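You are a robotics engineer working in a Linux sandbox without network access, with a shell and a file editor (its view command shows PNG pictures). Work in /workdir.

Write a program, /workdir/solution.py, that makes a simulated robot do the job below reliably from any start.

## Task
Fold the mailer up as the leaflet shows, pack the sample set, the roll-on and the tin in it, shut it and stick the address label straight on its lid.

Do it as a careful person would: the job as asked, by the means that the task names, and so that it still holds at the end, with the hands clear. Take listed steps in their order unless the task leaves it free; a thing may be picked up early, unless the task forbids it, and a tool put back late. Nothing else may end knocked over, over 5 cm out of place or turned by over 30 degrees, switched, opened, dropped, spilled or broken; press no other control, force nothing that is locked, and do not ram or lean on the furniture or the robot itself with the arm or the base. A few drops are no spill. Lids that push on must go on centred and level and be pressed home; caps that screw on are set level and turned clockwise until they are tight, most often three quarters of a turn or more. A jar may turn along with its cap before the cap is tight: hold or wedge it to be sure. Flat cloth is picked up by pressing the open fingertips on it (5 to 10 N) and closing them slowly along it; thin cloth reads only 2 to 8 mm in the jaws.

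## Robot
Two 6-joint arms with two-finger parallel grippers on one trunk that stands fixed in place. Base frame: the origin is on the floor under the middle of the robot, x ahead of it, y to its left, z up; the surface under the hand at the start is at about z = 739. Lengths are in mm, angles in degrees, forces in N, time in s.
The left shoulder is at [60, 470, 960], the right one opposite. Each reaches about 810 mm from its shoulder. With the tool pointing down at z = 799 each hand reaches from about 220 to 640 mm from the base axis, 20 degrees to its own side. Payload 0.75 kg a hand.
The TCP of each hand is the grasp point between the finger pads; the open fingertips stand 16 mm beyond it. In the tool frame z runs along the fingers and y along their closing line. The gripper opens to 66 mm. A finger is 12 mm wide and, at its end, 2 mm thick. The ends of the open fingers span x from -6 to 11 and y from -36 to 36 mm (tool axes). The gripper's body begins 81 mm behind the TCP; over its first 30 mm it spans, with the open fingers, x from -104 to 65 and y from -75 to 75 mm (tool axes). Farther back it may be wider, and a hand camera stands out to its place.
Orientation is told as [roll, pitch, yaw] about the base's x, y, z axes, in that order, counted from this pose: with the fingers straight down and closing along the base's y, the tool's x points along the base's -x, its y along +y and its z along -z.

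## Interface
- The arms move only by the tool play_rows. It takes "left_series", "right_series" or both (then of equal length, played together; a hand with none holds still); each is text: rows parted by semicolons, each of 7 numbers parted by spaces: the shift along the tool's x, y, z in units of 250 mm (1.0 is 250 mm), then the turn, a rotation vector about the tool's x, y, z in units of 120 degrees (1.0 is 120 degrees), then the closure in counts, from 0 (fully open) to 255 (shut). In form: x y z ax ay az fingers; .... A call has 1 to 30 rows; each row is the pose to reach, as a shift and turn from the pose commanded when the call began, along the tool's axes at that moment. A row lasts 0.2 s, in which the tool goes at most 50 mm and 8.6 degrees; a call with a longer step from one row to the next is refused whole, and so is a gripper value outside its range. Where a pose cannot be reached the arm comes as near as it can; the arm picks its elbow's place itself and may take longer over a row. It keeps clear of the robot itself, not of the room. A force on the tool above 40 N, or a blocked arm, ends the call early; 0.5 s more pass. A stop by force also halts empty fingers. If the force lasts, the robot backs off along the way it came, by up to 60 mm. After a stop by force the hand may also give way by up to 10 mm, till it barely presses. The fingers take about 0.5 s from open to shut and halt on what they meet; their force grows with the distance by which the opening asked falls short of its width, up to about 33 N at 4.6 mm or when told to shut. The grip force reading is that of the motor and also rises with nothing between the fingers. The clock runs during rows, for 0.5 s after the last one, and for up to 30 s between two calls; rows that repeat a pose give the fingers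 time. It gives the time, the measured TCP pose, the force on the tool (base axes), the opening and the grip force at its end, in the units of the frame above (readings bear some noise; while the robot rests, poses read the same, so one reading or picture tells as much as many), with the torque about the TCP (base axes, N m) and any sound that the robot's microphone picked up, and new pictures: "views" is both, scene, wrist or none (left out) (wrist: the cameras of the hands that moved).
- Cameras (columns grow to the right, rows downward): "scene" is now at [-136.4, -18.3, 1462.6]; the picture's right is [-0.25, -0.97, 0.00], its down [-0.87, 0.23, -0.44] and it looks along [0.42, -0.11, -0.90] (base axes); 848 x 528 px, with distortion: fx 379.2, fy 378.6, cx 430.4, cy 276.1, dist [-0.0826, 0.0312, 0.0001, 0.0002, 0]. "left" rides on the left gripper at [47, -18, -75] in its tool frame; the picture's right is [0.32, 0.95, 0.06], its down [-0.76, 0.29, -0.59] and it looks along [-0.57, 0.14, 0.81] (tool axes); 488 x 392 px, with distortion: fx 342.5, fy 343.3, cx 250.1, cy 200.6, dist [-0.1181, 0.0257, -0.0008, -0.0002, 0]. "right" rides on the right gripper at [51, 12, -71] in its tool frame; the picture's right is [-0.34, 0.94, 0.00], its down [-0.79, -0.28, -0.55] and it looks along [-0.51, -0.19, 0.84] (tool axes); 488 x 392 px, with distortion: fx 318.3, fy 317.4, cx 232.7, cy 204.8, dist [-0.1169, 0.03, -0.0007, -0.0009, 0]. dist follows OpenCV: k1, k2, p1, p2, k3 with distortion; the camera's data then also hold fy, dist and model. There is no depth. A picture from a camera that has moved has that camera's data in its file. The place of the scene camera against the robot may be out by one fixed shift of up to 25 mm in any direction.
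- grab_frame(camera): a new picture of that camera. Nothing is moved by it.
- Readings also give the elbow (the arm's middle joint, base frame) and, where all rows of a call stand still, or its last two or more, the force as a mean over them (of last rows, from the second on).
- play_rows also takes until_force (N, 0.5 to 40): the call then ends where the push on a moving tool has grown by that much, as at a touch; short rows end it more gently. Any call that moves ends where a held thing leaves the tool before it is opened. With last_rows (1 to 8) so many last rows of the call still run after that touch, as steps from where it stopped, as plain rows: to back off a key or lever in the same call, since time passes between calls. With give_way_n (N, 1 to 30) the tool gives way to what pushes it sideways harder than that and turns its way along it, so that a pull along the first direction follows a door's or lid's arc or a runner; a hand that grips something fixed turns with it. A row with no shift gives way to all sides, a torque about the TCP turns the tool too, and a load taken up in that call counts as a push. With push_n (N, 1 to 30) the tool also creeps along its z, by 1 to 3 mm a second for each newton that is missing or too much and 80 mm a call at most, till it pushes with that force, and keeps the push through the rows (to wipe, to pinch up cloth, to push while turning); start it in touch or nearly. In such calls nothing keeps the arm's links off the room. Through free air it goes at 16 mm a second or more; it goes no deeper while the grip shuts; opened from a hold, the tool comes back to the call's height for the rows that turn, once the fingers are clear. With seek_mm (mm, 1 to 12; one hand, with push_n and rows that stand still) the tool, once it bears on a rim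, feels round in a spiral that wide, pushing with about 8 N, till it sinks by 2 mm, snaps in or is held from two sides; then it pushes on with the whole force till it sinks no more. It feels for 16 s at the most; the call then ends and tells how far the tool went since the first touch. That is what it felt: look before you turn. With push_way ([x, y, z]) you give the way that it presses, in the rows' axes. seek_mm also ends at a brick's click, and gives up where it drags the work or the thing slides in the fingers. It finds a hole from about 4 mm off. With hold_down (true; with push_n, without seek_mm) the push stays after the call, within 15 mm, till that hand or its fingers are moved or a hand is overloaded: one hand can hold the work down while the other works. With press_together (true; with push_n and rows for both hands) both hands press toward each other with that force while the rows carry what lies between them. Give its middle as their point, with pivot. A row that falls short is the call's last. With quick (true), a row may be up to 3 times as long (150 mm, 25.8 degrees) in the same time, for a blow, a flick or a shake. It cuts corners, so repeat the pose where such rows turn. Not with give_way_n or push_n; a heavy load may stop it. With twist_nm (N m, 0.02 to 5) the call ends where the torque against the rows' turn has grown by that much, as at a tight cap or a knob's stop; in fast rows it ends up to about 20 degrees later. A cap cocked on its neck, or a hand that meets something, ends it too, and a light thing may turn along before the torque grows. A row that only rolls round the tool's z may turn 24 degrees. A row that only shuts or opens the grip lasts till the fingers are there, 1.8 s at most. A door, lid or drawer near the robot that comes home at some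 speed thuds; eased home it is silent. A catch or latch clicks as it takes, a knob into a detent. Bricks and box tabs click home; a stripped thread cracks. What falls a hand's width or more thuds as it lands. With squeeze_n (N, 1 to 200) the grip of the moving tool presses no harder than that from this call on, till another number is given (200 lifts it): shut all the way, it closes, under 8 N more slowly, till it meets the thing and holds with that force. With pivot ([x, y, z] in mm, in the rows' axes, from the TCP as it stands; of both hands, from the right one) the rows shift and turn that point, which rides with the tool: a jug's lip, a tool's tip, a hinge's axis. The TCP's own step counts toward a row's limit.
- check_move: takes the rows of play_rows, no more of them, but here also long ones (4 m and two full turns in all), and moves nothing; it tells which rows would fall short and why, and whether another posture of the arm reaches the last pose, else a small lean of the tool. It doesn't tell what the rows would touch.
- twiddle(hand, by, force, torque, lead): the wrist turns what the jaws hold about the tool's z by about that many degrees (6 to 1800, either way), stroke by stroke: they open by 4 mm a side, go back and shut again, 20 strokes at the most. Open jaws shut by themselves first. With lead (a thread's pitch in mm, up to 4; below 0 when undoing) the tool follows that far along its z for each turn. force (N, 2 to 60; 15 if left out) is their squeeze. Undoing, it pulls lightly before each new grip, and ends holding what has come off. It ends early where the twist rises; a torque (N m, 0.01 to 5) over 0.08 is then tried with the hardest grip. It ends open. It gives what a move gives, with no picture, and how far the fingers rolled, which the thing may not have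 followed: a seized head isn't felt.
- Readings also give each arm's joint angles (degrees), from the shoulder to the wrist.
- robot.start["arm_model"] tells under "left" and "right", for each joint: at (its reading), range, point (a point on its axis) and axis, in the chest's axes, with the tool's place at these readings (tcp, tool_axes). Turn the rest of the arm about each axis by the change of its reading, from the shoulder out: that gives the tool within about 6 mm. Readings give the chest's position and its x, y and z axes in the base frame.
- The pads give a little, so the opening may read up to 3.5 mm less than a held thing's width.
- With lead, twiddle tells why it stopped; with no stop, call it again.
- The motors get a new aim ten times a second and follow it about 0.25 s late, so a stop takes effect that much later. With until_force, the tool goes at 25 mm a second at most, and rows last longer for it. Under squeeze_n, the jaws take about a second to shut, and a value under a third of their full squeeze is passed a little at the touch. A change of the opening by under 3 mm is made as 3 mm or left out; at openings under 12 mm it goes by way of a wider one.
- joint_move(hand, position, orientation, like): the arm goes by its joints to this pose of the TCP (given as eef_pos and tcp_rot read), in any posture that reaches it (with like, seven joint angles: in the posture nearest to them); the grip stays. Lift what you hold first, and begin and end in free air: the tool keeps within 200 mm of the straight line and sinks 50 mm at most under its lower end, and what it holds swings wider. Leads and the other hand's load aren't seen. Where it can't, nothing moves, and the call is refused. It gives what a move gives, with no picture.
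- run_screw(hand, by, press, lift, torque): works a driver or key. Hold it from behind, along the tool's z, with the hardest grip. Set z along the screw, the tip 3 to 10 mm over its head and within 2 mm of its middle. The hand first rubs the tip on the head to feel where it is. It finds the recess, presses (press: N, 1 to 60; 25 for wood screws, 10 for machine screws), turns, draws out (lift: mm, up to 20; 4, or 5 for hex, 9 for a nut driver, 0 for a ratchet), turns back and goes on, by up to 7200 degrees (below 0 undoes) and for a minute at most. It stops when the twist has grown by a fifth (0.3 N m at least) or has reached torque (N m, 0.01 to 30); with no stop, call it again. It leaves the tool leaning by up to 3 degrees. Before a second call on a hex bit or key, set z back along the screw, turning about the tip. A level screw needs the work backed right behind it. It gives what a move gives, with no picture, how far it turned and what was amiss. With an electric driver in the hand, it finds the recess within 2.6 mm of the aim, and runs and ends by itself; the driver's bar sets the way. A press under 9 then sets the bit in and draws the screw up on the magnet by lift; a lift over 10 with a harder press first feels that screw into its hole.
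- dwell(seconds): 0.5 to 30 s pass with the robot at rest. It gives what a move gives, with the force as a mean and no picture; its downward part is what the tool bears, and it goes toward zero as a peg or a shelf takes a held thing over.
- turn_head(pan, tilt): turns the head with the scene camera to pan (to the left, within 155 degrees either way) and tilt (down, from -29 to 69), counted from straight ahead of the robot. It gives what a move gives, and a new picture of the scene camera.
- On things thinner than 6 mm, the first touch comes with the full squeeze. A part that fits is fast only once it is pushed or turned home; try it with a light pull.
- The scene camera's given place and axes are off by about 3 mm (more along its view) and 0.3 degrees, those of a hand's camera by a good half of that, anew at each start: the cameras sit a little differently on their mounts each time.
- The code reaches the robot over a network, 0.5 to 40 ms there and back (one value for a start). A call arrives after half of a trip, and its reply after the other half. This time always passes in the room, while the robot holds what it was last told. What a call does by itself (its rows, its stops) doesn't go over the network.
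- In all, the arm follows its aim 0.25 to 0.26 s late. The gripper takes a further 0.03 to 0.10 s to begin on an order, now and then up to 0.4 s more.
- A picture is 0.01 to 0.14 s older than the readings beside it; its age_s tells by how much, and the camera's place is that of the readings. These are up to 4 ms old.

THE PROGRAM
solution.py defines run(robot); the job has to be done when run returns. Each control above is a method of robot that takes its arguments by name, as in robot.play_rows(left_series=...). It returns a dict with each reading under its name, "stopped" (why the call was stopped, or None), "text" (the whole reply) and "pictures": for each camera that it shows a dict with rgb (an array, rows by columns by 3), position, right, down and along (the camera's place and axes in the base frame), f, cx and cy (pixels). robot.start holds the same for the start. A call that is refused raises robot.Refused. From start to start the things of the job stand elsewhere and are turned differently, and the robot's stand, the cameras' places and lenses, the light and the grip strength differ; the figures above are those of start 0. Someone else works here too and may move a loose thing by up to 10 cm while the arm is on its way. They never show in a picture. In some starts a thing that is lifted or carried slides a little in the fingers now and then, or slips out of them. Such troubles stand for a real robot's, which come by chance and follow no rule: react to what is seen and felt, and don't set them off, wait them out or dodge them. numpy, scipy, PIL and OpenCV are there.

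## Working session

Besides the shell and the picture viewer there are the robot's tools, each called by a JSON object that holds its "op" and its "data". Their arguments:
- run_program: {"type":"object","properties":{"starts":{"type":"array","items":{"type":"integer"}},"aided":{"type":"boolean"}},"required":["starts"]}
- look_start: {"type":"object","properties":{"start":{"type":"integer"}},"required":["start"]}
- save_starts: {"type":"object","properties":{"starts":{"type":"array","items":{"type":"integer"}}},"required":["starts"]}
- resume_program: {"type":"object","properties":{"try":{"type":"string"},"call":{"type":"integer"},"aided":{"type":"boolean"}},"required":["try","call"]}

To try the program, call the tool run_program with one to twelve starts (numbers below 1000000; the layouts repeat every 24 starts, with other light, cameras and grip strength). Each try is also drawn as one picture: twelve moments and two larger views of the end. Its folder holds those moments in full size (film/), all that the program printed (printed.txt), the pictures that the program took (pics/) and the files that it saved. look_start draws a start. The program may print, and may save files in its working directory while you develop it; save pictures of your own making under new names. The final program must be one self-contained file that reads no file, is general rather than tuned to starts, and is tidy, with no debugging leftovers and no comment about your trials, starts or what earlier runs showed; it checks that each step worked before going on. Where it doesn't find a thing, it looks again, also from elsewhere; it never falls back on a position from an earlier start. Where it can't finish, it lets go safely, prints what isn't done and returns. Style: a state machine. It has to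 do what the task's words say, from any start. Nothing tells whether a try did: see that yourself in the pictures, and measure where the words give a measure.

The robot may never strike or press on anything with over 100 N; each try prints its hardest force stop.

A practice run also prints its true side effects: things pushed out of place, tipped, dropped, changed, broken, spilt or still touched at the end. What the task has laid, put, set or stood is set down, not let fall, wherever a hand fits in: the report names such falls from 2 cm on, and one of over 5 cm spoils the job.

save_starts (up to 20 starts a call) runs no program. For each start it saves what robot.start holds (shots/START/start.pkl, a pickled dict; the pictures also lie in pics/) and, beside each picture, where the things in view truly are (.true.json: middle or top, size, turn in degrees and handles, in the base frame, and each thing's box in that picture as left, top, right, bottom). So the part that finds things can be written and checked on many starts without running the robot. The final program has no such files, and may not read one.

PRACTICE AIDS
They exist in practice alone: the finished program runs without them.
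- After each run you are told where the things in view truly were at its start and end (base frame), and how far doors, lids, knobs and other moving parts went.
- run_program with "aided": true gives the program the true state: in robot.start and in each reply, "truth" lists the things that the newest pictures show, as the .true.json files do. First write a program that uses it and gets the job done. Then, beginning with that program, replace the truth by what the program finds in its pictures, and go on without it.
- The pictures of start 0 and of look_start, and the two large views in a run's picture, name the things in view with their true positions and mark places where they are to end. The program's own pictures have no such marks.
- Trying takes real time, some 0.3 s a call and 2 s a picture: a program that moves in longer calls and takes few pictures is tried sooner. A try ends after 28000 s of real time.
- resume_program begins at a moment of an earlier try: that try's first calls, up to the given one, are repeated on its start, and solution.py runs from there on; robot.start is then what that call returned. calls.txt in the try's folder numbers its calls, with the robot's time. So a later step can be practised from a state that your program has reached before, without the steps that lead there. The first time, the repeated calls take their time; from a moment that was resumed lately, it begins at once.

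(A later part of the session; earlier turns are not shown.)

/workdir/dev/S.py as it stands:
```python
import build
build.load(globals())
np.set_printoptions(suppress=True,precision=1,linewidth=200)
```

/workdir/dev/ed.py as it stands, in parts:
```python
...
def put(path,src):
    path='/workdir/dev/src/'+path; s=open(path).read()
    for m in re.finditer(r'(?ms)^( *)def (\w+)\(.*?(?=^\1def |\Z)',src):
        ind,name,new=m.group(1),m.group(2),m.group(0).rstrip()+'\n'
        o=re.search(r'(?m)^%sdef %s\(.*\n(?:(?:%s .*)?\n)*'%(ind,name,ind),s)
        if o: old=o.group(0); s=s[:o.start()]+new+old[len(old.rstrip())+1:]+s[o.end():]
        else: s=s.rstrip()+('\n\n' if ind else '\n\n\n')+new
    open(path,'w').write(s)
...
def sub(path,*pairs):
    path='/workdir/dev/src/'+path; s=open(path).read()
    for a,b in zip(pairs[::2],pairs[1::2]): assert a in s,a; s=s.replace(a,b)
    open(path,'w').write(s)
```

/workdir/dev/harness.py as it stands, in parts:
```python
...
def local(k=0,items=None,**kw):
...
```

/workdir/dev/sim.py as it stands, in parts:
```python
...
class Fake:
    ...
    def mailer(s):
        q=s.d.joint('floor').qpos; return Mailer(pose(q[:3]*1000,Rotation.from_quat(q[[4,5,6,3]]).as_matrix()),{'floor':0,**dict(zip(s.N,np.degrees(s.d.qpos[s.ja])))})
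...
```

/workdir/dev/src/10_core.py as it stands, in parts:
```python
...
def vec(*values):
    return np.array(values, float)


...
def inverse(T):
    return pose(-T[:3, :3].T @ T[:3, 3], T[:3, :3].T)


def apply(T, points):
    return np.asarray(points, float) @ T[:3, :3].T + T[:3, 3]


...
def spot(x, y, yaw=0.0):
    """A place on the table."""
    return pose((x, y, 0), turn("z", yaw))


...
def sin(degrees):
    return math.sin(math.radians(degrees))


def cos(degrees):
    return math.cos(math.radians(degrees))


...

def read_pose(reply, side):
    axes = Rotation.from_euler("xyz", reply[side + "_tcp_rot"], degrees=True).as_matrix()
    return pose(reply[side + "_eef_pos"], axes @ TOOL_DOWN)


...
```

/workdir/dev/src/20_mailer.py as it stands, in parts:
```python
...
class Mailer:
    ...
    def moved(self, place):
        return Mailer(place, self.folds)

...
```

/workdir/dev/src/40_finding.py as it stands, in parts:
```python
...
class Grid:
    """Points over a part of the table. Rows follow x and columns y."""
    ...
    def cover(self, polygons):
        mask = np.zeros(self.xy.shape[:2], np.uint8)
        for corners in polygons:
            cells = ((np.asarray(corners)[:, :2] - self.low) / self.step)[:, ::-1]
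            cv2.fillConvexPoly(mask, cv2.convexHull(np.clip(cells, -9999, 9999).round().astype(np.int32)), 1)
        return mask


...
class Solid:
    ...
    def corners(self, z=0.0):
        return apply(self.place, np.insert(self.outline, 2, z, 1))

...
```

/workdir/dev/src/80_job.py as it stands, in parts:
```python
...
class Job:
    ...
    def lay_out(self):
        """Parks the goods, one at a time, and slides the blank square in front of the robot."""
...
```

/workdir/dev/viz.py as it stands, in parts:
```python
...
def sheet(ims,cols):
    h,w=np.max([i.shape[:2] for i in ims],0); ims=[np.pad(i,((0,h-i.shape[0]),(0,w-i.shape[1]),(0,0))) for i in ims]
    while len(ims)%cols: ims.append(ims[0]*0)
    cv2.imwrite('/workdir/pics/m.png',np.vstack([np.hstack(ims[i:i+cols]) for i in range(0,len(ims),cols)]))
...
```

```bash
cd /workdir/dev && cat harness.py l1.py exp.py loader.py build.py ed.py t18.py
```

```text
# tracing and truth stand-ins (development only)
from S import *
import sys, pickle, time
def short(n): return ''.join(w[0] for w in n.split()) if ' ' in n else n
def showp(P): return '(%.0f %.0f y%.0f'%(*P[:2,3],round(heading(P[:3,0]))+0.)+(' t%.0f)'%np.degrees(np.arccos(P[2,2])) if P[2,2]<.9996 else ')')
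def show(M): return showp(M.place)+' '+' '.join('%s:%.0f'%(short(n),a) for n,a in M.folds.items() if abs(a)>1.5)
def iv(v): return ','.join('%.0f'%x for x in np.round(v)+0.)
def caller(skip=('30_motion','harness')):
    f=sys._getframe(1)
    while f.f_back and (any(s in f.f_code.co_filename for s in skip) or f.f_code.co_name in('each','<lambda>','<listcomp>','<dictcomp>','approach','leave','prepare')): f=f.f_back
    return '%s:%d'%(f.f_code.co_name,f.f_lineno)
class TRig(Rig):
    def __init__(s,robot):
        s.n=0; s.truth={}; s.tz=None; s.last={}; s.quiet=False; s.local=type(robot).__name__=='Fake'; s.W=np.eye(4); super().__init__(robot); s.note(robot.start)
    def note(s,r):
        for t in r.get('truth',[]): s.truth[t['name']]=dict(t,n=s.n)
        if s.tz is None and 'mailer' in s.truth: s.tz=s.truth['mailer']['centre'][2]-1.5
    def real(s):
        if s.local: return s.robot.mailer()
        m=s.truth['mailer']; M=Mailer(s.W@pose(vec(*m['centre'])-(0,0,s.tz+1.5),turn('z',m['yaw']+90)@turn('x',m['tilt'])))
        for n,t in s.truth.items():
            if 'now' in t and n[7:] in PANELS: M.folds[n[7:]]=t['now']
        return M
    keep=None; was={}
    def call(s,c,**a):
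        if not s.local:
            with open('states.pkl','ab') as g: pickle.dump(dict(n=s.n,arms=s.arms,truth=s.truth,tz=s.tz,W=s.W,clicks=s.clicks,keep=s.keep() if s.keep else None),g)
        try: r=super().call(c,**a)
        except Refusal as e: print('\n   REFUSED',caller(),str(e)[:200],end=''); raise
        s.n+=1; s.note(r)
        if s.quiet and not r.get('stopped') or c=='grab_frame' or c=='dwell' and a['seconds']<1 and not r.get('heard'): return r
        o='  %d %.0fs %s'%(s.n,r.get('time_s',0),caller()); M=s.real() if s.local or 'mailer' in s.truth else None
        if M is not None:
            now={'place':showp(M.place),**{short(n):'%s:%.0f'%(short(n),round(v)+0.) for n,v in M.folds.items()}}
            for n in (*GOODS,'address label'):
                if n in s.truth: t=s.truth[n]; now[n]='%s(%s y%.0f t%.0f)'%(n[:4],iv(apply(s.W,t['centre'])-(0,0,s.tz)),t['yaw'],t['tilt'])
            o+=' '+' '.join(v for k,v in now.items() if s.last.get(k,k+':0')!=v); s.last=now
        if s.local: o+=' | '+' '.join('%s=%.0f'%kv for kv in s.robot.touch.items() if kv[1]>.05 and not abs(kv[1]-s.was.get(kv[0],0))<.35*kv[1]); s.was=dict(s.robot.touch); o=o+' '+r['text']; s.robot.touch={}
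        else:
            ex={k:r[k] for k in r if not k.startswith(('left_','right_','chest','head','time','text','truth','pictures','stops','stopped')) and 'allow a turn' not in k}
            if ex: o+=' '+str(ex)
        if r.get('stopped'): o+=' (left tool)' if 'left the tool' in r['stopped'] else ' STOPPED '+r['stopped'][:90]
        if c=='joint_move': o+=' q '+iv(s.arms[a['hand']].q)
        print('\n'+o,end=''); return r
    split=0; after=None
    def move_both(s,paths,*a,**k):
        n=max(map(len,paths.values()))
        if s.split and n>s.split+1:
            for i in range(0,n,s.split):
                s.move_both({h:p[i:i+s.split] or p[-1:] for h,p in paths.items()},*a,**k)
                if s.after: s.after(list(paths)[0])
            return
        try: super().move_both(paths,*a,**k)
        finally:
            if not s.quiet:
                for h in paths: arm=s.arms[h]; print(' [%s lag %s F %s o%.0f]'%(h[0].upper(),iv(arm.lag),iv(arm.force),arm.opening),end='')
def flatten(M): return M.moved(spot(*M.place[:2,3],heading(M.place[:3,0])))
class TEyes(Eyes):
    cheat=True
    def picture(s,camera):
        P=super().picture(camera); r=s.rig; d=dict(r.reply['pictures'][camera]); d['rgb']=cv2.imencode('.png',d['rgb'])[1]; P.id='k_%03d_%s.pkl'%(r.n,camera)
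        pickle.dump(dict(pic=d,T=P.T,cam=camera,truth=dict(r.truth),W=r.W,tz=r.tz,by=caller(('30_motion','harness','50_eyes')),mailer=(s.mailer.place,s.mailer.folds),arms={h:dict(pose=a.pose,q=a.q,opening=a.opening,points=apply(a.footing,a.joints.forward(a.q+a.offsets)[1])) for h,a in r.arms.items()}),open(P.id,'wb'))
        s.ids=getattr(s,'ids',[])+[P.id]; return P
    def calibrate_arms(s):
        s.rig.quiet=True
        try: super().calibrate_arms()
        finally: s.rig.quiet=False
    def sight_blank(s,side):
        r=super().sight_blank(side); print('\n# sights',side,len(r),end=''); s.gauge=True; return r
    def observe(s,side=None,*loose):
        r=s.rig; prior=s.mailer; s.ids=[]; n0=r.n
        if getattr(s,'gauge',0) and 'mailer' in r.truth: r.W=np.eye(4); r.W=pose((*(prior.place-r.real().place)[:2,3],0)); s.gauge=False; print('\n# gauge',iv(r.W[:2,3]),end='')
        t=time.process_time()
        try: M=super().observe(side,*loose)
        finally:
            T=r.real() if 'mailer' in r.truth else None; fresh=[n for n in PANELS if r.truth.get('mailer '+n,{}).get('n',-1)>n0]; by=caller(('30_motion','harness','50_eyes'))
            with open('obs.pkl','ab') as g: pickle.dump(dict(n=r.n,by=by,ids=s.ids,prior=(prior.place,prior.folds),loose=loose,true=T and (T.place,T.folds),fresh=fresh),g)
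        o='\n# %d %s'%(r.n,by)
        if T:
            d=inverse(T.place)@M.place; o+=' '+showp(T.place)+' '+' '.join('%s:%.0f'%(short(n),T.folds[n]) for n in PANELS if n in loose or n in fresh and abs(T.folds[n]-prior.folds[n])>4)
            o+=' ERR '+iv([*d[:2,3],heading(d[:3,0])])+' '+' '.join('%s%+.0f'%(short(n),M.folds[n]-T.folds[n]) for n in fresh if abs(M.folds[n]-T.folds[n])>5)
            if s.cheat: s.mailer=flatten(T).folded({n:prior.folds[n] for n in PANELS if n not in fresh})
        else: o+=' '+showp(M.place)+' '+' '.join('%s:%.0f'%(short(n),M.folds[n]) for n in PANELS if n in loose or abs(M.folds[n]-prior.folds[n])>4)
        print(o,end=''); return s.mailer
    def search(s,solid,picture,grid,*a):
        f=super().search(solid,picture,grid,*a); r=s.rig; n=next((n for n,g in GOODS.items() if (g.rim,g.foot,g.round)==(solid.rim,solid.foot,solid.round)),'address label'); o='\n# %s %s '%(picture.id[2:-4],n)
        if f: o+=showp(f.place)
        if f and n in r.truth: t=r.truth[n]; o+=' ERR '+iv([*(f.place[:2,3]-apply(r.W,t['centre'])[:2]),0 if f.round else wrap(heading(f.place[:3,0])-t['yaw']-90*(n not in GOODS),180)])
        print(o,end=''); return f
class LocalEyes(Eyes):
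    def picture(s,c): return None
    def observe(s,*a): s.mailer=flatten(s.rig.real()); return s.mailer
    def seek(s,name,solid,grid=None):
        b=s.rig.robot.d.body(name); return replace(solid,place=spot(*b.xpos[:2]*1000,heading(b.xmat.reshape(3,3)[:,0])))
    def search(s,solid,*a): return s.seek(next(n for n,g in GOODS.items() if g.rim==solid.rim),solid)
class TJob(Job):
    until=None
    def step(s):
        if s.state.name==s.until: s.state=State.DONE; return
        s.rig.keep=lambda:dict(eyes={k:v for k,v in s.eyes.__dict__.items() if k!='rig'},state=s.state.name,job={k:v for k,v in s.__dict__.items() if k not in('rig','eyes','state','failures','until') and not isinstance(v,Hands)})
        print('\n## %d %.0fs %s '%(s.rig.n,s.rig.reply.get('time_s',0),s.state.name),end=''); super().step()
    def recover(s): print('#! recover',end=''); super().recover()
def start(robot,run=None,n=None):
    if run is None: rig=TRig(robot); return rig,TJob(rig,TEyes(rig))
    with open(f'/workdir/runs/{run}/states.pkl','rb') as g:
        while True:
            d=pickle.load(g)
            if d['n']==n: break
    rig=TRig.__new__(TRig); k=d.pop('keep'); rig.__dict__.update(d,robot=robot,reply=robot.start,last={},quiet=False,local=False); rig.note(robot.start)
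    e=TEyes(rig); e.__dict__.update(k['eyes']); J=TJob(rig,e); J.__dict__.update(k['job']); J.state=State[k['state']]; return rig,J
def local(k=0,items=None,**kw):
    import sim,viz
    st,tr,tz=viz.shot(k); L=spot(*tr['address label']['centre'][:2],tr['address label']['yaw']+90); FD=L@spot(43,0)
    its=[(n,(items or {}).get(n[:1],(*tr[n]['centre'][:2],tr[n]['yaw'])),tr[n]['size']) for n in GOODS]
    f=sim.Fake(**{'place':(*tr['mailer']['centre'][:2],tr['mailer']['yaw']+90),'feeder':(*FD[:2,3],heading(FD[:3,0])),'items':its,**kw}); rig=TRig(f)
    for a in rig.arms.values(): a.aim=Way(a.pose,66)
    e=LocalEyes(rig); e.observe(); e.label=replace(LABEL,place=L); e.table_edge,e.leaflet=pickle.load(open('lines.pkl','rb'))[k]
    e.goods={n:e.seek(n,replace(g,size=vec(*tr[n]['size'][:2]))) for n,g in GOODS.items()}
    return f,rig,TJob(rig,e)
def qrange(f):
    for h in SIDES: q=np.array(f.qlog[h]); print('\n',h,q.min(0).round(),q.max(0).round(),'min|j5|',abs(q[:,4]).min().round(),end='')
def qs(arm,ways,seed=(0,50,0),every=1):
    import copy
    a=copy.copy(arm); a.joints=copy.copy(arm.joints); a.joints.range=arm.joints.range.copy(); a.joints.range[[3,5]]=(-999,999); q=vec(45,35,85,*seed); o=[]
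    for i,w in enumerate(ways):
        q,m=a.angles_for(w.pose,q)
        if i%every==0 or i==len(ways)-1: o.append(iv(q)+('!%.0f'%m if m>1 else ''))
    print(arm.side,'  '.join(o))
# usage: l1.py "kwargs" "code" [sheet args]
from harness import *
def F(**k):
    return {n:k[short(n)] for n in PANELS if short(n) in k}
W=dict(fw=95,bw=95); E=dict(W,fw=90.5,bw=90.5,lfe=82,lbe=82,rfe=82,rbe=82); SD=dict(low=2,lwt=7,liw=14,row=2,rwt=7,riw=14)
L=dict(E,lfe=90,lbe=90,low=90,lwt=90,liw=90); B=dict(L,rfe=90,rbe=90,row=90,rwt=90,riw=90); PK=dict(s=(527,152,90),t=(527,70,0),r=(582,150,90))
kw=eval('dict(%s)'%sys.argv[1]); split=kw.pop('split',0); quiet=kw.pop('quiet',0)
f,rig,J=local(**kw); rig.split=split; rig.quiet=quiet; H=J.folding; C=J.carrying; O=H.eyes.observe
def setf(**k):
    for n,a in F(**k).items(): i=f.N.index(n); f.rest[i]=a; f.d.qpos[f.ja[i]]=np.radians(a)
    O()
def go(a,b): J.state=State[a]; J.until=b; J.run()
import S; S.TRIES=1
try: exec(sys.argv[2])
except Trouble as e: print('\nTROUBLE',e)
print('\nEND %.0fs'%f.d.time,show(f.mailer()),*[n[0]+iv(f.d.body(n).xpos*1000) for n in GOODS],end=''); qrange(f); print()
if quiet: print(' '.join('%s=%.0f'%kv for kv in f.touch.items()))
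if len(sys.argv)>3: T=lambda a,b,n=8:np.linspace(a,b,n); eval('f.sheet(%s)'%sys.argv[3])
import time; T0=time.time()
rig=TRig(robot); rig.quiet=True
for h,s in SIDES.items(): rig.swing(h,[Way(pose((340,s*330,240),attitude()),66)])
rig.call('turn_head',pan=0,tilt=55)
P=Picture(rig.call('grab_frame',camera='scene')['pictures']['scene']); P.T=pose((0,0,-739))@P.T
M=match_outline(Mailer(spot(320,0)),P,range(-60,61,4),320)
VIEWS=[(0,20,0,90,70,330),(0,0,0,120,110,230),(0,28,90,40,160,230),(0,52,90,90,90,270),(-45,45,70,150,100,240),(-90,50,90,60,110,240),(-90,20,60,120,110,200),(-90,0,0,20,150,200),(-45,15,180,200,100,220),
 (45,15,0,20,140,190),(90,0,0,100,120,200),(90,25,90,60,60,260),(135,10,0,30,130,200),(180,0,0,20,120,200),(180,25,90,20,160,220),(180,50,90,40,100,260),(180,25,180,120,110,240)]
for h,s in SIDES.items():
    arm=rig.arms[h]
    for spin,lean,toward,u,v,dist in VIEWS:
        R=attitude(s*spin,lean,s*toward); d=R@vec(-sin(21),0,cos(21)); tcp=apply(M.place,(u,s*v,0))-dist*d-R@vec(49,0,-73); tcp[2]=max(tcp[2],116)
        w=Way(pose(tcp,R),66)
        try:
            if arm.room(arm.q,[arm.aim,w])<5:
                st=Way(pose((340,s*280,240),R),66); arm.posture_for([st,w]); rig.move(h,arm.aim.raised(60)); rig.swing(h,[st,w]); print('swing',end=' ')
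            rig.move(h,w); rig.call('grab_frame',camera=h); print(h,rig.n,spin,lean,tcp,iv(arm.q))
        except Trouble as e: print(h,spin,lean,e)
    rig.move(h,Way(pose((340,s*330,240),arm.aim.pose[:3,:3]),66))
rig.call('grab_frame',camera='scene')
for n in GOODS:
    t=rig.truth[n]
    for lean,z in ((0,70),):
        R=attitude(wrap(t['yaw'],180) if n!='tin' else 0,lean,0); w=fingertip_at(vec(*t['centre'][:2],z),R,66)
        try: rig.swing('left',[w.raised(100),w]); rig.move('left',w); rig.call('grab_frame',camera='left'); print(n,rig.n); rig.move('left',w.raised(100))
        except Trouble as e: print(n,e)
print('real',time.time()-T0,time.ctime(T0))
import sys, traceback, shutil
sys.path.insert(0,'/workdir/dev')
def run(robot):
    env={'robot':robot}
    out=open('out.txt','w',buffering=1); old=sys.stdout; sys.stdout=out
    src=open('/workdir/dev/exp.py').read(); open('exp.py','w').write(src)
    import build; open('built.py','w').write(build.text())
    try: exec(compile('from harness import *\n'+src,'exp','exec'),env)
    except Exception: traceback.print_exc(file=out)
    try: env["rig"].call("grab_frame",camera="scene")
    except Exception: pass
    sys.stdout=old; out.close()
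import glob,sys
def text(): return '\n\n'.join(open(f).read().rstrip('\n')+'\n' for f in sorted(glob.glob('/workdir/dev/src/[0-9]*.py')))
def load(env,d='/workdir/dev/src'):
    for f in sorted(glob.glob(d+'/[0-9]*.py')): exec(compile(open(f).read(),f,'exec'),env)
if __name__=='__main__': open('/workdir/solution.py','w').write(text())
# helper: replace a def (function or method) in a source file by name, or append to the last class
import re,textwrap
def put(path,src):
    path='/workdir/dev/src/'+path; s=open(path).read()
    for m in re.finditer(r'(?ms)^( *)def (\w+)\(.*?(?=^\1def |\Z)',src):
        ind,name,new=m.group(1),m.group(2),m.group(0).rstrip()+'\n'
        o=re.search(r'(?m)^%sdef %s\(.*\n(?:(?:%s .*)?\n)*'%(ind,name,ind),s)
        if o: old=o.group(0); s=s[:o.start()]+new+old[len(old.rstrip())+1:]+s[o.end():]
        else: s=s.rstrip()+('\n\n' if ind else '\n\n\n')+new
    open(path,'w').write(s)
def drop(path,*names):
    path='/workdir/dev/src/'+path; s=open(path).read()
    for n in names:
        s,k=re.subn(r'(?m)^( *)def %s\(.*\n(?:(?:\1 .*)?\n)*'%n,'',s); assert k==1,n
    open(path,'w').write(s)
def sub(path,*pairs):
    path='/workdir/dev/src/'+path; s=open(path).read()
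    for a,b in zip(pairs[::2],pairs[1::2]): assert a in s,a; s=s.replace(a,b)
    open(path,'w').write(s)
# parking plans only, no physics
from harness import *
import viz
ims=[]
for k in range(12):
    f,rig,J=local(k); C=J.carrying; e=J.eyes; o='%d '%k+' '.join(showp(p) for p in J.places()); t=time.time()
    def park(n,p):
        global o
        onward=lambda solid,rake:[C.grasp(solid,rake).raised(35),C.grasp(replace(solid,place=p),rake).raised(35),C.grasp(replace(solid,place=p),rake).raised(-1)]
        s,r=C.choose_grasp(n,e.goods[n],PARKING_RAKES,onward); o+=' | %s %s r%s -> %s'%(n[0],showp(s.place) if s else 'NOGRASP',r,showp(p)); e.goods[n]=replace(e.goods[n],place=p)
    def slide(g):
        global o
        e.mailer=e.mailer.moved(g); o+=' | slide'
    C.park=park; J.folding.slide_blank=slide
    for i in range(9):
        if J.lay_out()!=State.LAY_OUT: break
    else: o+=' LOOP'
    e.mailer=Mailer(PACKING_PLACE).folded({n:90 for n in PANELS if 'wall' in n or 'ear' in n})
    for n in GOODS:
        s,r=C.choose_grasp(n,e.goods[n],PACKING_RAKES,lambda s,r:[]); o+=' P%s'%r
    print(o,'%.0fs'%(time.time()-t))
```

View /workdir/start0/pics/000_scene.png

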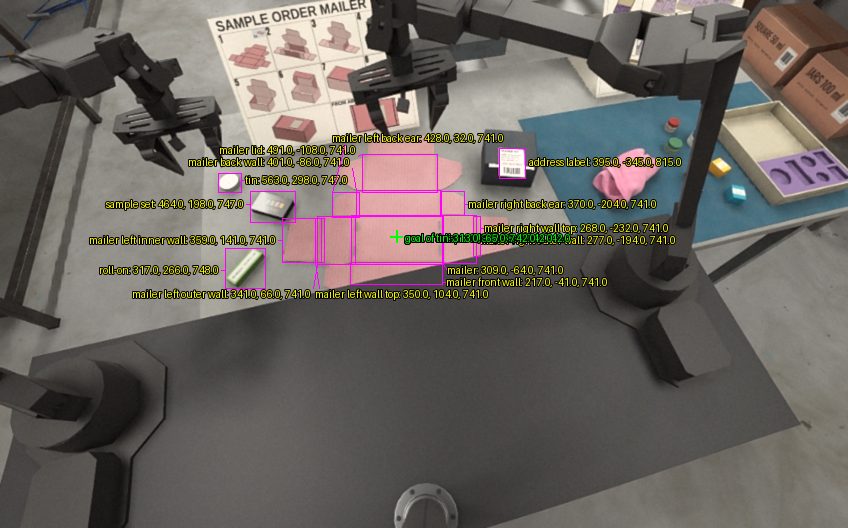

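```bash
cd /workdir/dev && time python3 t18.py; cat top.py | head -30; cat viz.py; cat mont.py crop.py
```

```text
0 (305 -65 y0) (395 40 y0) (398 88 y0) | s (464 198 y57) r20 -> (542 196 y90) | r (317 266 y-45) r20 -> (502 312 y90) | slide P15 P21 P15 1s
1 (305 -65 y0) (395 40 y0) (398 65 y0) | r (388 293 y91) r20 -> (586 300 y90) | s (516 222 y88) r20 -> (534 184 y90) | slide P15 P15 P21 1s
2 (305 -96 y0) (395 40 y0) (398 40 y0) | t (327 152 y113) r20 -> (538 188 y90) | s NOGRASP rNone -> (606 44 y130) | slide PNone PNone P15 3s
3 (305 -102 y0) (395 40 y0) (398 40 y0) | s NOGRASP rNone -> (590 40 y90) | t (407 166 y97) r20 -> (534 196 y90) | slide PNone PNone P15 2s
4 (305 -65 y0) (395 40 y0) (398 40 y0) | r (450 205 y112) r20 -> (566 136 y130) | t (287 223 y94) r20 -> (274 276 y90) | slide P15 P15 P15 1s
5 (304 -65 y0) (395 40 y0) (398 79 y0) | t (291 273 y72) r20 -> (274 284 y90) | slide | r (366 305 y-23) r20 -> (538 160 y90) PNone P15 P15 2s
6 (305 -65 y0) (395 40 y0) (398 40 y0) | s (458 139 y5) r10 -> (542 256 y90) | t (327 273 y112) r20 -> (278 284 y90) | slide P15 P15 P15 1s
7 (305 -125 y0) (395 40 y0) (398 40 y0) | s (472 148 y94) r20 -> (550 72 y110) | t (365 51 y111) r20 -> (534 180 y90) | slide P15 P15 P15 1s
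8 (305 -65 y0) (395 40 y0) (398 41 y0) | s (412 245 y113) r20 -> (538 172 y90) | t (284 275 y87) r20 -> (302 316 y90) | slide P15 PNone P15 1s
9 (305 -65 y0) (395 40 y0) (398 40 y0) | r (447 184 y-39) r10 -> (526 224 y90) | s NOGRASP rNone -> (590 236 y90) | t (259 183 y49) r20 -> (534 128 y90) | slide P15 P15 P15 3s
10 (305 -65 y0) (395 40 y0) (398 40 y0) | s (447 176 y13) r20 -> (542 208 y90) | r (577 78 y128) r20 -> (602 276 y90) | t (378 246 y109) r20 -> (542 296 y90) | slide P15 PNone P21 1s
11 (305 -132 y0) (395 33 y0) (398 40 y0) | t (517 150 y103) r20 -> (534 156 y90) | s (500 32 y88) r30 -> (602 148 y90) | r NOGRASP rNone -> (538 64 y110) | slide PNone P15 P21 3s
from S import *
import pickle,json
ims=[]
for k in range(12):
    st=pickle.load(open(f'/workdir/shots/{k}/start.pkl','rb')); tr={t['name']:t for t in json.load(open(f'/workdir/shots/{k}/pics/000_scene.true.json'))['things']}
    P=Picture(st['pictures']['scene']); P.T[:3,3]+=(7,-8,-14); tz=tr['mailer']['centre'][2]-1.5
    xs=np.arange(760,120,-2.5); ys=np.arange(480,-620,-2.5)
    im,ok=P.flatten(pose((0,0,tz)),xs,ys); im=np.ascontiguousarray(im[...,::-1])
    px=lambda p:np.array([[(480-q[1])/2.5,(760-q[0])/2.5] for q in p]).astype(np.int32)
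    for n in ('sample set','roll-on','tin','address label'):
        if n in tr:
            t=tr[n]; a,b=np.array(t['size'][:2])/2; cv2.polylines(im,[px(apply(pose(t['centre'],turn('z',t['yaw'])),[(a,b,0),(-a,b,0),(-a,-b,0),(a,-b,0)]))],True,(0,255,255))
    for x in range(200,800,100): cv2.line(im,*map(tuple,px([(x,480),(x,470)]).tolist()),(255,255,255))
    for x in range(200,800,100):
        for y in range(-600,500,100): cv2.circle(im,tuple(px([(x,y)])[0].tolist()),2 if y==0 else 1,(255,0,0),-1)
    cv2.putText(im,str(k),(3,14),0,.5,(0,255,255)); ims.append(im)
    print(k,tz,[(n[:4],tr[n]['centre'][:2],tr[n]['yaw']) for n in ('mailer','sample set','roll-on','tin','address label') if n in tr])
cv2.imwrite('/workdir/pics/m.png',np.vstack([np.hstack(ims[i:i+4]) for i in (0,4,8)]))
from S import *
import pickle,json,glob
COL={1:(0,255,0),2:(0,255,255),3:(255,128,0),4:(255,0,255),5:(0,0,255),6:(0,0,255),7:(0,255,255),8:(0,255,0)}
def pic(d):
    P=Picture(d); P.rgb=np.array(d['rgb']); return P
def draw(P,shapes,box=None,sc=3,txt=''):
    if box is None: box=(0,0,*P.rgb.shape[1::-1])
    x0,y0,x1,y1=box; im=cv2.resize(np.pad(P.rgb,((200,200),(200,200),(0,0)))[y0+200:y1+200,x0+200:x1+200,::-1],None,fx=sc,fy=sc,interpolation=cv2.INTER_CUBIC)
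    for s in shapes:
        g=Sighting(s,P)
        for p,c in zip(g.px,g.cues): cv2.circle(im,tuple((((p-(x0,y0)+.5)*sc-.5)*8).round().astype(int).tolist()),8,COL[c],-1,cv2.LINE_AA,3)
    cv2.putText(im,txt,(3,14),0,.5,(0,255,255)); return im
def around(P,pt,w,h):
    c=P.project(np.array(pt,float)).round().astype(int); return (c[0]-w//2,c[1]-h//2,c[0]+w//2,c[1]+h//2)
def sheet(ims,cols):
    h,w=np.max([i.shape[:2] for i in ims],0); ims=[np.pad(i,((0,h-i.shape[0]),(0,w-i.shape[1]),(0,0))) for i in ims]
    while len(ims)%cols: ims.append(ims[0]*0)
    cv2.imwrite('/workdir/pics/m.png',np.vstack([np.hstack(ims[i:i+cols]) for i in range(0,len(ims),cols)]))
def true_mailer(truth,tz):
    m=truth['mailer']; return Mailer(spot(*m['centre'][:2],m['yaw']+90)).folded({n[7:]:t['now'] for n,t in truth.items() if 'now' in t and n[7:] in PANELS})
def kload(run,n,cam='scene'):
    d=pickle.load(open(glob.glob('/workdir/runs/%03d_*/k_%03d_%s.pkl'%(run,n,cam))[0],'rb')); return pic(d['pic']),d
def shot(k):
    st=pickle.load(open(f'/workdir/shots/{k}/start.pkl','rb')); tr={t['name']:t for t in json.load(open(f'/workdir/shots/{k}/pics/000_scene.true.json'))['things']}
    return st,tr,tr['mailer']['centre'][2]-1.5
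SHOTS=list(range(12))+list(range(24,36))
import sys, cv2, numpy as np, os
# usage: mont.py cols width files...
cols=int(sys.argv[1]); w=int(sys.argv[2]); ims=[]
for f in sys.argv[3:]:
    crop=None
    if '@' in f: f,c=f.split('@'); crop=[int(x) for x in c.split(',')]
    a=cv2.imread(f)
    if crop is None and os.environ.get('CROP') and a.shape[1]>700: crop=[int(x) for x in os.environ['CROP'].split(',')]
    if crop: a=a[crop[1]:crop[3],crop[0]:crop[2]]
    a=cv2.resize(a,(w,int(a.shape[0]*w/a.shape[1])),interpolation=cv2.INTER_AREA if w<a.shape[1] else cv2.INTER_CUBIC)
    cv2.putText(a,os.path.basename(f)[:-4],(3,14),0,0.5,(0,255,255),1); ims.append(a)
h=max(a.shape[0] for a in ims)
ims=[np.pad(a,((0,h-a.shape[0]),(0,0),(0,0))) for a in ims]
while len(ims)%cols: ims.append(ims[0]*0)
cv2.imwrite('/workdir/pics/m.png',np.vstack([np.hstack(ims[i:i+cols]) for i in range(0,len(ims),cols)]))
# crop.py cols x0 y0 x1 y1 scale names...   (k_ pictures of the newest run, or run=NNN)
import sys,cv2,numpy as np,glob,subprocess
a=sys.argv[1:]; cols=int(a[0]); x0,y0,x1,y1=map(int,a[1:5]); sc=float(a[5]); D=subprocess.check_output('/workdir/dev/last',shell=True,text=True).strip(); ims=[]
for n in a[6:]:
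    if n.startswith('run='): D=glob.glob('/workdir/runs/%s*'%n[4:])[0]; continue
    f=n if '/' in n else min(glob.glob(f'{D}/k_*scene.png'),key=lambda f:abs(int(f.split('/k_')[1][:3])-int(n)-.1))
    im=cv2.resize(cv2.imread(f)[y0:y1,x0:x1],None,fx=sc,fy=sc,interpolation=cv2.INTER_CUBIC); cv2.putText(im,n[-14:],(3,14),0,.5,(0,255,255)); ims.append(im)
while len(ims)%cols: ims.append(ims[0]*0)
cv2.imwrite('/workdir/pics/m.png',np.vstack([np.hstack(ims[i:i+cols]) for i in range(0,len(ims),cols)]))
real	0m24.013s
user	0m23.948s
sys	0m0.115s
```

```bash
cd /workdir/dev && cat > t19.py <<'EOF'
# draw parking plans
from harness import *
import viz
ims=[]
KS=[int(a) for a in sys.argv[1:]] or range(12)
for k in KS:
    f,rig,J=local(k); C=J.carrying; e=J.eyes
    sc=1.6; im=np.full((int(560/sc),int(700/sc),3),40,np.uint8)
    px=lambda p:np.array([[(420-q[1])/sc,(740-q[0])/sc] for q in p]).astype(np.int32)
    poly=lambda p,c,t=1:cv2.polylines(im,[px(p)],True,c,t)
    pp=C.plan_parking
    first=[1]
    def plan(n,w):
        if first:
            first.pop()
            for p in w: cv2.fillConvexPoly(im,px(p),(70,70,70))
        return pp(n,w)
    C.plan_parking=plan
    M0=e.mailer; G0=dict(e.goods); log=[]
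    def park(n,p): log.append((e.goods[n].place,p)); e.goods[n]=replace(e.goods[n],place=p)
    def slide(g): e.mailer=e.mailer.moved(g)
    C.park=park; J.folding.slide_blank=slide
    for i in range(9):
        if J.lay_out()!=State.LAY_OUT: break
    for c in M0.corners(): poly(c,(120,90,160))
    for c in e.mailer.corners(): poly(c,(200,150,255))
    for g in G0.values(): poly(g.corners(),(0,160,160))
    for g in e.goods.values(): poly(g.corners(),(0,255,0))
    for a,b in log: cv2.arrowedLine(im,*map(tuple,px([a[:2,3],b[:2,3]]).tolist()),(255,255,0),1,tipLength=.05)
    for L in (e.table_edge,e.leaflet): poly(apply(L,[(-600,0,0),(600,0,0)]),(255,255,255))
    for r in (590,630): cv2.circle(im,tuple(px([(60,470)])[0].tolist()),int(r/sc),(255,0,0))
    cv2.putText(im,str(k),(3,14),0,.5,(0,255,255)); ims.append(im)
viz.sheet(ims,3)
EOF
python3 t19.py 2 3 11 7 9 10
```

```text
(no output)
```

View /workdir/pics/m.png

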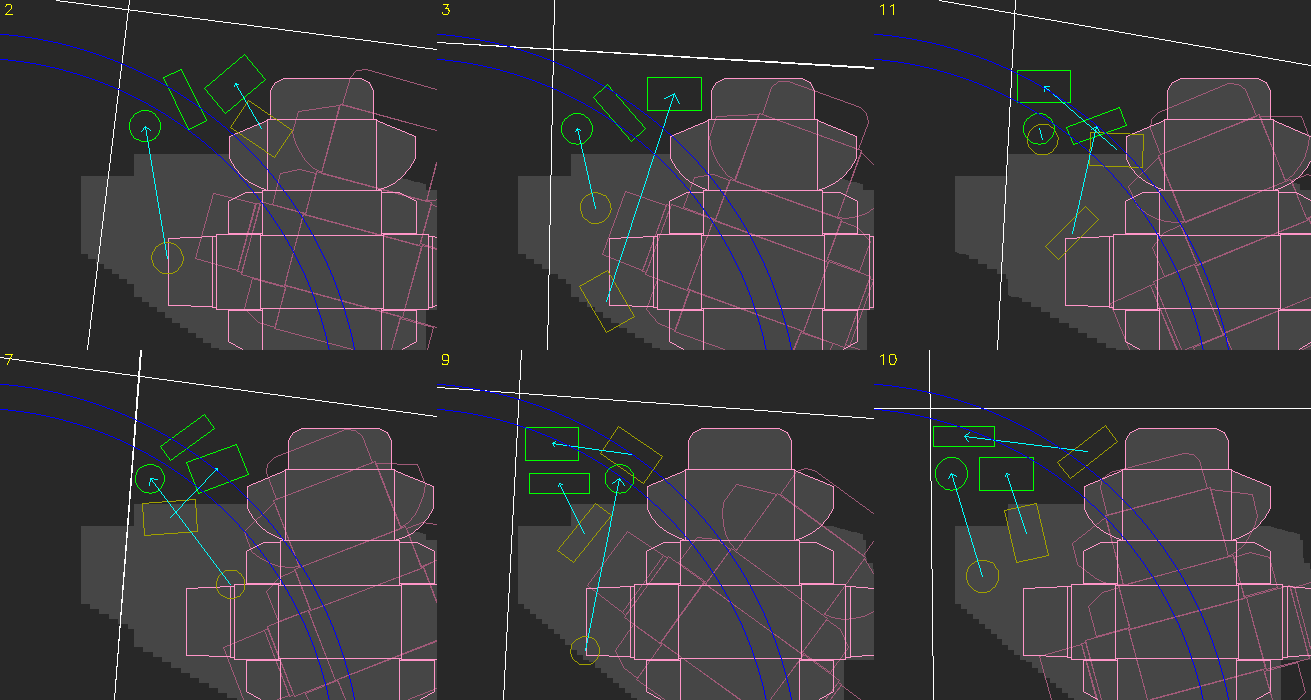

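```bash
cd /workdir/dev && cat > /tmp/e.py <<'EOF'
from ed import *
put('70_carrying.py','''
    def plan_parking(self, needed, wanted):
        """The moves that get all goods out of the room that is needed now and, if they can, out of that wanted later."""
        points, needed, wanted = TABLE.points(), room_around(needed), room_around(wanted)
        near_deck = np.interp(points[..., 0], (266, 274, 500, 540), (9000, 70, 20, 0))
        bounds = np.minimum(8 - apply(inverse(self.eyes.table_edge), points)[..., 1], -15 - apply(inverse(self.eyes.leaflet), points)[..., 1])

        def in_the_way(solid):
            under = TABLE.cover([solid.corners()]) > 0
            return 9000 * (needed[under].min(initial=99) < 7) + 1500 * (wanted[under].min(initial=99) < 7)

        def spots(solid, others):
            room = np.minimum.reduce([needed, room_around(other.corners() for other in others) - 4, bounds])
            for yaw in (90, 110, 130):
                reach = np.linalg.norm(TABLE.xy + 60 * vec(cos(yaw), sin(yaw)) - self.arms["left"].shoulder, axis=-1)
                cost = (100 + near_deck + 0.3 * yaw + np.interp(reach, (450, 560, 572, 580), (0, 80, 300, 9000))
                        + np.interp(room_for(solid, yaw, room), (0, 7, 14, 30), (9000, 900, 30, 0))
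                        + np.interp(room_for(solid, yaw, wanted), (8, 14), (1500, 0)))
                yield cost.min(), spot(*TABLE.xy.reshape(-1, 2)[cost.argmin()], yaw)

        def plans(waiting, parked):
            yield sum(map(in_the_way, waiting.values())), []
            for name, solid in waiting.items():
                rest = {key: other for key, other in waiting.items() if key != name}
                cost, place = cheapest(spots(solid, [*rest.values(), *parked]))
                more, moves = cheapest(plans(rest, [*parked, replace(solid, place=place)]))
                yield cost + more, [(name, place), *moves]

        return cheapest(plans(self.eyes.goods, []))[1]
''')
sub('10_core.py','''def read_pose(''','''def cheapest(options):
    return min(options, key=lambda option: option[0])


def read_pose(''')
EOF
python3 /tmp/e.py 2>&1 || (cp /tmp/e.py e_.py && python3 e_.py); python3 t18.py; python3 t19.py 2 3 11 7 9 10
```

```text
Traceback (most recent call last):
  File "/tmp/e.py", line 1, in <module>
    from ed import *
ModuleNotFoundError: No module named 'ed'
0 (305 -65 y0) (395 40 y0) (398 88 y0) | s (464 198 y57) r20 -> (534 196 y90) | r (317 266 y-45) r20 -> (498 312 y90) | slide P15 P21 P15 1s
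1 (305 -65 y0) (395 40 y0) (398 65 y0) | s (516 222 y88) r20 -> (530 288 y130) | r (388 293 y91) r20 -> (550 164 y130) | slide P15 P15 P21 1s
2 (305 -96 y0) (395 40 y0) (398 40 y0) | s NOGRASP rNone -> (534 188 y90) | t (327 152 y113) r20 -> (598 200 y130) | slide PNone PNone P21 3s
3 (305 -102 y0) (395 40 y0) (398 40 y0) | t (407 166 y97) r20 -> (534 196 y130) | s (258 148 y30) r20 -> (462 172 y110) | slide | r NOGRASP rNone -> (550 96 y130) | s (462 172 y110) r20 -> (586 136 y130) PNone PNone P15 3s
4 (305 -65 y0) (395 40 y0) (398 40 y0) | r (450 205 y112) r20 -> (574 136 y130) | t (287 223 y94) r20 -> (274 276 y90) | slide P15 P15 P15 1s
5 (304 -65 y0) (395 40 y0) (398 79 y0) | t (291 273 y72) r20 -> (274 284 y90) | slide | r (366 305 y-23) r20 -> (538 160 y90) PNone P15 P15 2s
6 (305 -65 y0) (395 40 y0) (398 40 y0) | s (458 139 y5) r10 -> (518 252 y110) | t (327 273 y112) r20 -> (278 284 y90) | slide P15 P15 P15 2s
7 (305 -125 y0) (395 40 y0) (398 40 y0) | s (472 148 y94) r20 -> (554 80 y130) | t (365 51 y111) r20 -> (534 180 y130) | slide P15 P15 P15 1s
8 (305 -65 y0) (395 40 y0) (398 41 y0) | s (412 245 y113) r20 -> (550 160 y110) | t (284 275 y87) r20 -> (302 316 y90) | slide P15 PNone P15 2s
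9 (305 -65 y0) (395 40 y0) (398 40 y0) | r (447 184 y-39) r10 -> (518 228 y130) | s NOGRASP rNone -> (562 112 y130) | t (259 183 y49) r20 -> (578 256 y130) | slide P15 P15 P15 3s
10 (305 -65 y0) (395 40 y0) (398 40 y0) | r (577 78 y128) r20 -> (518 256 y130) | s (447 176 y13) r20 -> (562 132 y110) | t (378 246 y109) r20 -> (582 288 y130) | slide P15 P15 P15 2s
11 (305 -132 y0) (395 33 y0) (398 40 y0) | r (367 103 y-45) r10 -> (594 152 y130) | s (500 32 y88) r20 -> (418 140 y90) | t (517 150 y43) r20 -> (534 104 y130) | slide | s NOGRASP rNone -> (542 -400 y90) PNone P15 P15 5s
```

View /workdir/pics/m.png

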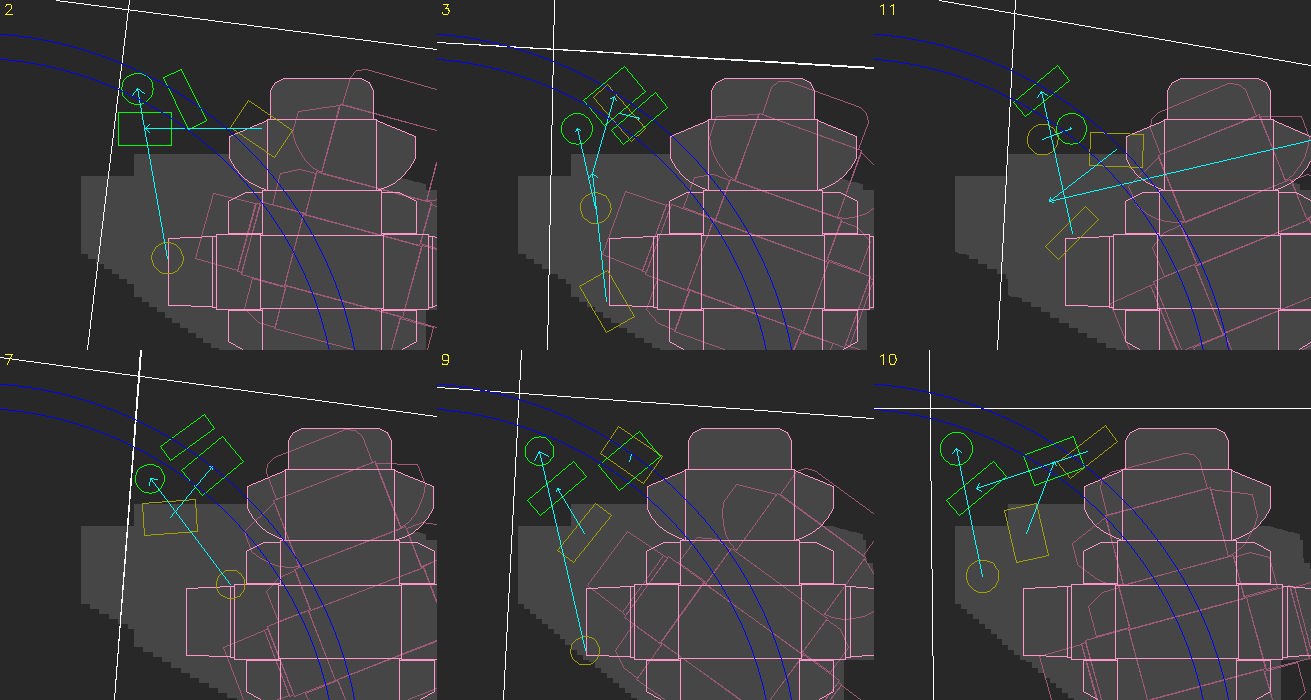

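```bash
cd /workdir/dev && cat > e_.py <<'EOF'
from ed import *
put('70_carrying.py','''
    def plan_parking(self, needed, wanted):
        """The moves that get all goods out of the room that is needed now and, if they can, out of that wanted later."""
        points, needed, wanted = TABLE.points(), room_around(needed), room_around(wanted)
        awkward = (np.interp(points[..., 0], (266, 274, 500, 540), (9000, 70, 20, 0))
                   + np.interp(apply(inverse(self.eyes.table_edge), points)[..., 1], (-50, -33, -29), (0, 30, 9000)))
        to_leaflet = -15 - apply(inverse(self.eyes.leaflet), points)[..., 1]

        def in_the_way(solid):
            under = TABLE.cover([solid.corners()]) > 0
            return 9000 * (needed[under].min(initial=99) < 7) + 1500 * (wanted[under].min(initial=99) < 7)

        def spots(solid, others):
            room = np.minimum.reduce([needed, room_around(other.corners() for other in others) - 4, to_leaflet])
            for yaw in (90, 110, 130):
                reach = np.linalg.norm(TABLE.xy + 60 * vec(cos(yaw), sin(yaw)) - self.arms["left"].shoulder, axis=-1)
                cost = (100 + awkward + 0.3 * yaw + np.interp(reach, (450, 560, 572, 580), (0, 80, 300, 9000))
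                        + np.interp(room_for(solid, yaw, room), (0, 7, 14, 30), (9000, 900, 30, 0))
                        + np.interp(room_for(solid, yaw, wanted), (8, 14), (1500, 0)))
                if cost.min() < 9000:
                    yield cost.min(), spot(*TABLE.xy.reshape(-1, 2)[cost.argmin()], yaw)

        def plans(waiting, parked):
            yield sum(map(in_the_way, waiting.values())), []
            for name, solid in waiting.items():
                rest = {key: other for key, other in waiting.items() if key != name}
                for cost, place in spots(solid, [*rest.values(), *parked]):
                    more, moves = cheapest(plans(rest, [*parked, replace(solid, place=place)]))
                    yield cost + more, [(name, place), *moves]

        return cheapest(plans(self.eyes.goods, []))[1]
''')
sub('70_carrying.py','TABLE = Grid((190, -400), (720, 520), 4)','TABLE = Grid((190, -200), (700, 460), 4)')
EOF
python3 e_.py; python3 t18.py; python3 t19.py 2 3 11 7 9 10
```

```text
0 (305 -65 y0) (395 40 y0) (398 88 y0) | s (464 198 y57) r20 -> (534 196 y90) | r (317 266 y-45) r20 -> (490 316 y90) | slide P15 P15 P15 3s
1 (305 -65 y0) (395 40 y0) (398 65 y0) | s (516 222 y88) r20 -> (534 308 y130) | r (388 293 y91) r20 -> (538 184 y110) | slide P15 P15 P21 2s
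2 (305 -96 y0) (395 40 y0) (398 40 y0) | r NOGRASP rNone -> (526 188 y90) | s NOGRASP rNone -> (610 192 y130) | t (327 152 y113) r20 -> (534 96 y130) | slide P15 P15 P15 6s
3 (305 -102 y0) (395 40 y0) (398 40 y0) | r NOGRASP rNone -> (526 184 y90) | s (258 148 y30) r20 -> (586 200 y90) | t (407 166 y97) r20 -> (546 88 y130) | slide P15 P15 P15 4s
4 (305 -65 y0) (395 40 y0) (398 40 y0) | r (450 205 y112) r20 -> (490 268 y90) | t (287 223 y94) r20 -> (538 144 y130) | slide P15 P15 P15 3s
5 (304 -65 y0) (395 40 y0) (398 79 y0) | s (546 281 y144) r30 -> (498 304 y90) | r (366 305 y-23) r20 -> (562 284 y90) | t (291 273 y92) r20 -> (282 292 y90) | slide P15 P15 P15 4s
6 (305 -65 y0) (395 40 y0) (398 40 y0) | s (458 139 y5) r10 -> (498 268 y90) | t (327 273 y112) r20 -> (586 264 y130) | slide P15 P15 P15 3s
7 (305 -125 y0) (395 40 y0) (398 40 y0) | s (472 148 y94) r20 -> (554 80 y130) | t (365 51 y111) r20 -> (534 176 y130) | slide P15 P15 P15 3s
8 (305 -65 y0) (395 40 y0) (398 41 y0) | t (284 275 y87) r20 -> (534 188 y130) | s (412 245 y113) r20 -> (278 316 y90) | slide P15 PNone P15 3s
9 (305 -65 y0) (395 40 y0) (398 40 y0) | t (259 183 y49) r20 -> (498 248 y110) | r (447 184 y-39) r10 -> (582 244 y110) | s NOGRASP rNone -> (558 128 y130) | slide P15 P15 P15 5s
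10 (305 -65 y0) (395 40 y0) (398 40 y0) | s (447 176 y13) r20 -> (498 276 y90) | r (577 78 y128) r20 -> (578 276 y90) | t (378 246 y109) r20 -> (534 172 y130) | slide P15 P15 P15 3s
11 (305 -132 y0) (395 33 y0) (398 40 y0) | r (367 103 y-45) r10 -> (594 164 y130) | s (500 32 y88) r20 -> (430 156 y90) | t (517 150 y123) r20 -> (534 116 y130) | slide | r (594 164 y130) r20 -> (582 168 y90) | t NOGRASP rNone -> (538 80 y130) | r (582 168 y90) r20 -> (526 168 y90) | s (430 156 y90) r20 -> (606 164 y130) P15 P15 P15 7s
```

```bash
cd /workdir/dev && cat > e_.py <<'EOF'
from ed import *
sub('70_carrying.py','for yaw in (90, 110, 130):\n                reach','for yaw, least_x in ((90, 0), (125, 0), (130, 592)):\n                reach','cost = (100 + awkward + 0.3 * yaw + np.interp','cost = (100 + awkward + 9000 * (points[..., 0] < least_x) + np.interp')
EOF
python3 e_.py; python3 t18.py; (python3 l1.py "k=2,quiet=1" "go('LAY_OUT','START_SIDE_WALLS')" > o1 &  python3 l1.py "k=11,quiet=1" "go('LAY_OUT','START_SIDE_WALLS')" > o2; wait; cat o1 o2)
```

```text
0 (305 -65 y0) (395 40 y0) (398 88 y0) | s (464 198 y57) r20 -> (534 196 y90) | r (317 266 y-45) r20 -> (490 316 y90) | slide P15 P15 P15 2s
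1 (305 -65 y0) (395 40 y0) (398 65 y0) | s (516 222 y88) r20 -> (530 308 y125) | r (388 293 y91) r20 -> (546 180 y125) | slide P15 P15 P21 2s
2 (305 -96 y0) (395 40 y0) (398 40 y0) | r NOGRASP rNone -> (526 188 y90) | s NOGRASP rNone -> (606 196 y125) | t (327 152 y113) r20 -> (534 96 y125) | slide P15 P15 P15 5s
3 (305 -102 y0) (395 40 y0) (398 40 y0) | r NOGRASP rNone -> (526 184 y90) | s (258 148 y30) r20 -> (586 200 y90) | t (407 166 y97) r20 -> (534 92 y125) | slide P15 P15 P15 3s
4 (305 -65 y0) (395 40 y0) (398 40 y0) | r (450 205 y112) r20 -> (490 268 y90) | t (287 223 y94) r20 -> (538 144 y125) | slide P15 P15 P15 3s
5 (304 -65 y0) (395 40 y0) (398 79 y0) | s (546 281 y144) r30 -> (498 304 y90) | r (366 305 y-23) r20 -> (562 284 y90) | t (291 273 y92) r20 -> (286 292 y125) | slide P15 P15 P15 3s
6 (305 -65 y0) (395 40 y0) (398 40 y0) | s (458 139 y5) r10 -> (498 268 y90) | t (327 273 y112) r20 -> (586 264 y125) | slide P15 P15 P15 3s
7 (305 -125 y0) (395 40 y0) (398 40 y0) | s (472 148 y94) r20 -> (554 84 y125) | t (365 51 y111) r20 -> (534 176 y125) | slide P15 P15 P15 2s
8 (305 -65 y0) (395 40 y0) (398 41 y0) | t (284 275 y87) r20 -> (534 192 y125) | s (412 245 y113) r20 -> (278 316 y90) | slide P15 PNone P15 3s
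9 (305 -65 y0) (395 40 y0) (398 40 y0) | t (259 183 y49) r20 -> (510 248 y125) | r (447 184 y-39) r10 -> (590 244 y125) | s NOGRASP rNone -> (554 156 y125) | slide P15 P15 P15 5s
10 (305 -65 y0) (395 40 y0) (398 40 y0) | s (447 176 y13) r20 -> (498 276 y90) | r (577 78 y128) r20 -> (578 276 y90) | t (378 246 y109) r20 -> (534 172 y125) | slide P15 P15 P15 2s
11 (305 -132 y0) (395 33 y0) (398 40 y0) | r (367 103 y-45) r10 -> (594 168 y125) | s (500 32 y88) r20 -> (430 156 y90) | t (517 150 y103) r20 -> (534 120 y125) | slide | r (594 168 y125) r20 -> (582 168 y90) | t NOGRASP rNone -> (538 80 y125) | r (582 168 y90) r20 -> (526 168 y90) | s (430 156 y90) r20 -> (602 164 y125) P15 P15 P15 6s

## 0 0s LAY_OUT 
## 16 26s LAY_OUT 
## 32 56s LAY_OUT 
## 42 70s LAY_OUT 
## 48 83s LAY_OUT 
END 83s (305 -102 y-1)  s606,197,0 r525,189,0 t535,96,0
 left [ 19. -15.  41. -16.  -1. -35.] [ 59.  63. 133.  53.  87. 156.] min|j5| 0.0
 right [24. -6. 95. -0. 28. 24.] [ 40.  26. 133.   0.  80.  50.] min|j5| 28.0
L.f+:roll-on=13 L.f-:roll-on=13 L.f+:sample set=18 L.f-:sample set=17 L.f+:tin=13 L.f-:tin=12 L.f+:low=17 R.f+:row=21 R.f-:row=12

## 0 0s LAY_OUT 
## 10 18s LAY_OUT 
## 20 32s LAY_OUT 
## 30 44s LAY_OUT LAY_OUT: the blank has not followed the fingers
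#! recover
END 61s (305 -151 y6)  s429,157,0 r593,170,0 t534,120,0
 left [ 24. -11.  43.  -1.  30.  -4.] [ 62.  62. 124.  44. 100. 158.] min|j5| 30.0
 right [22. -6. 95. -0. 32.  0.] [ 40.  25. 125.   1.  80.  40.] min|j5| 32.0
L.f+:roll-on=14 L.f-:roll-on=13 L.f+:sample set=18 L.f-:sample set=16 L.f-:tin=13 L.f+:tin=14 L.f+:lbe=13 R.f+:row=10 R.f-:row=12
```

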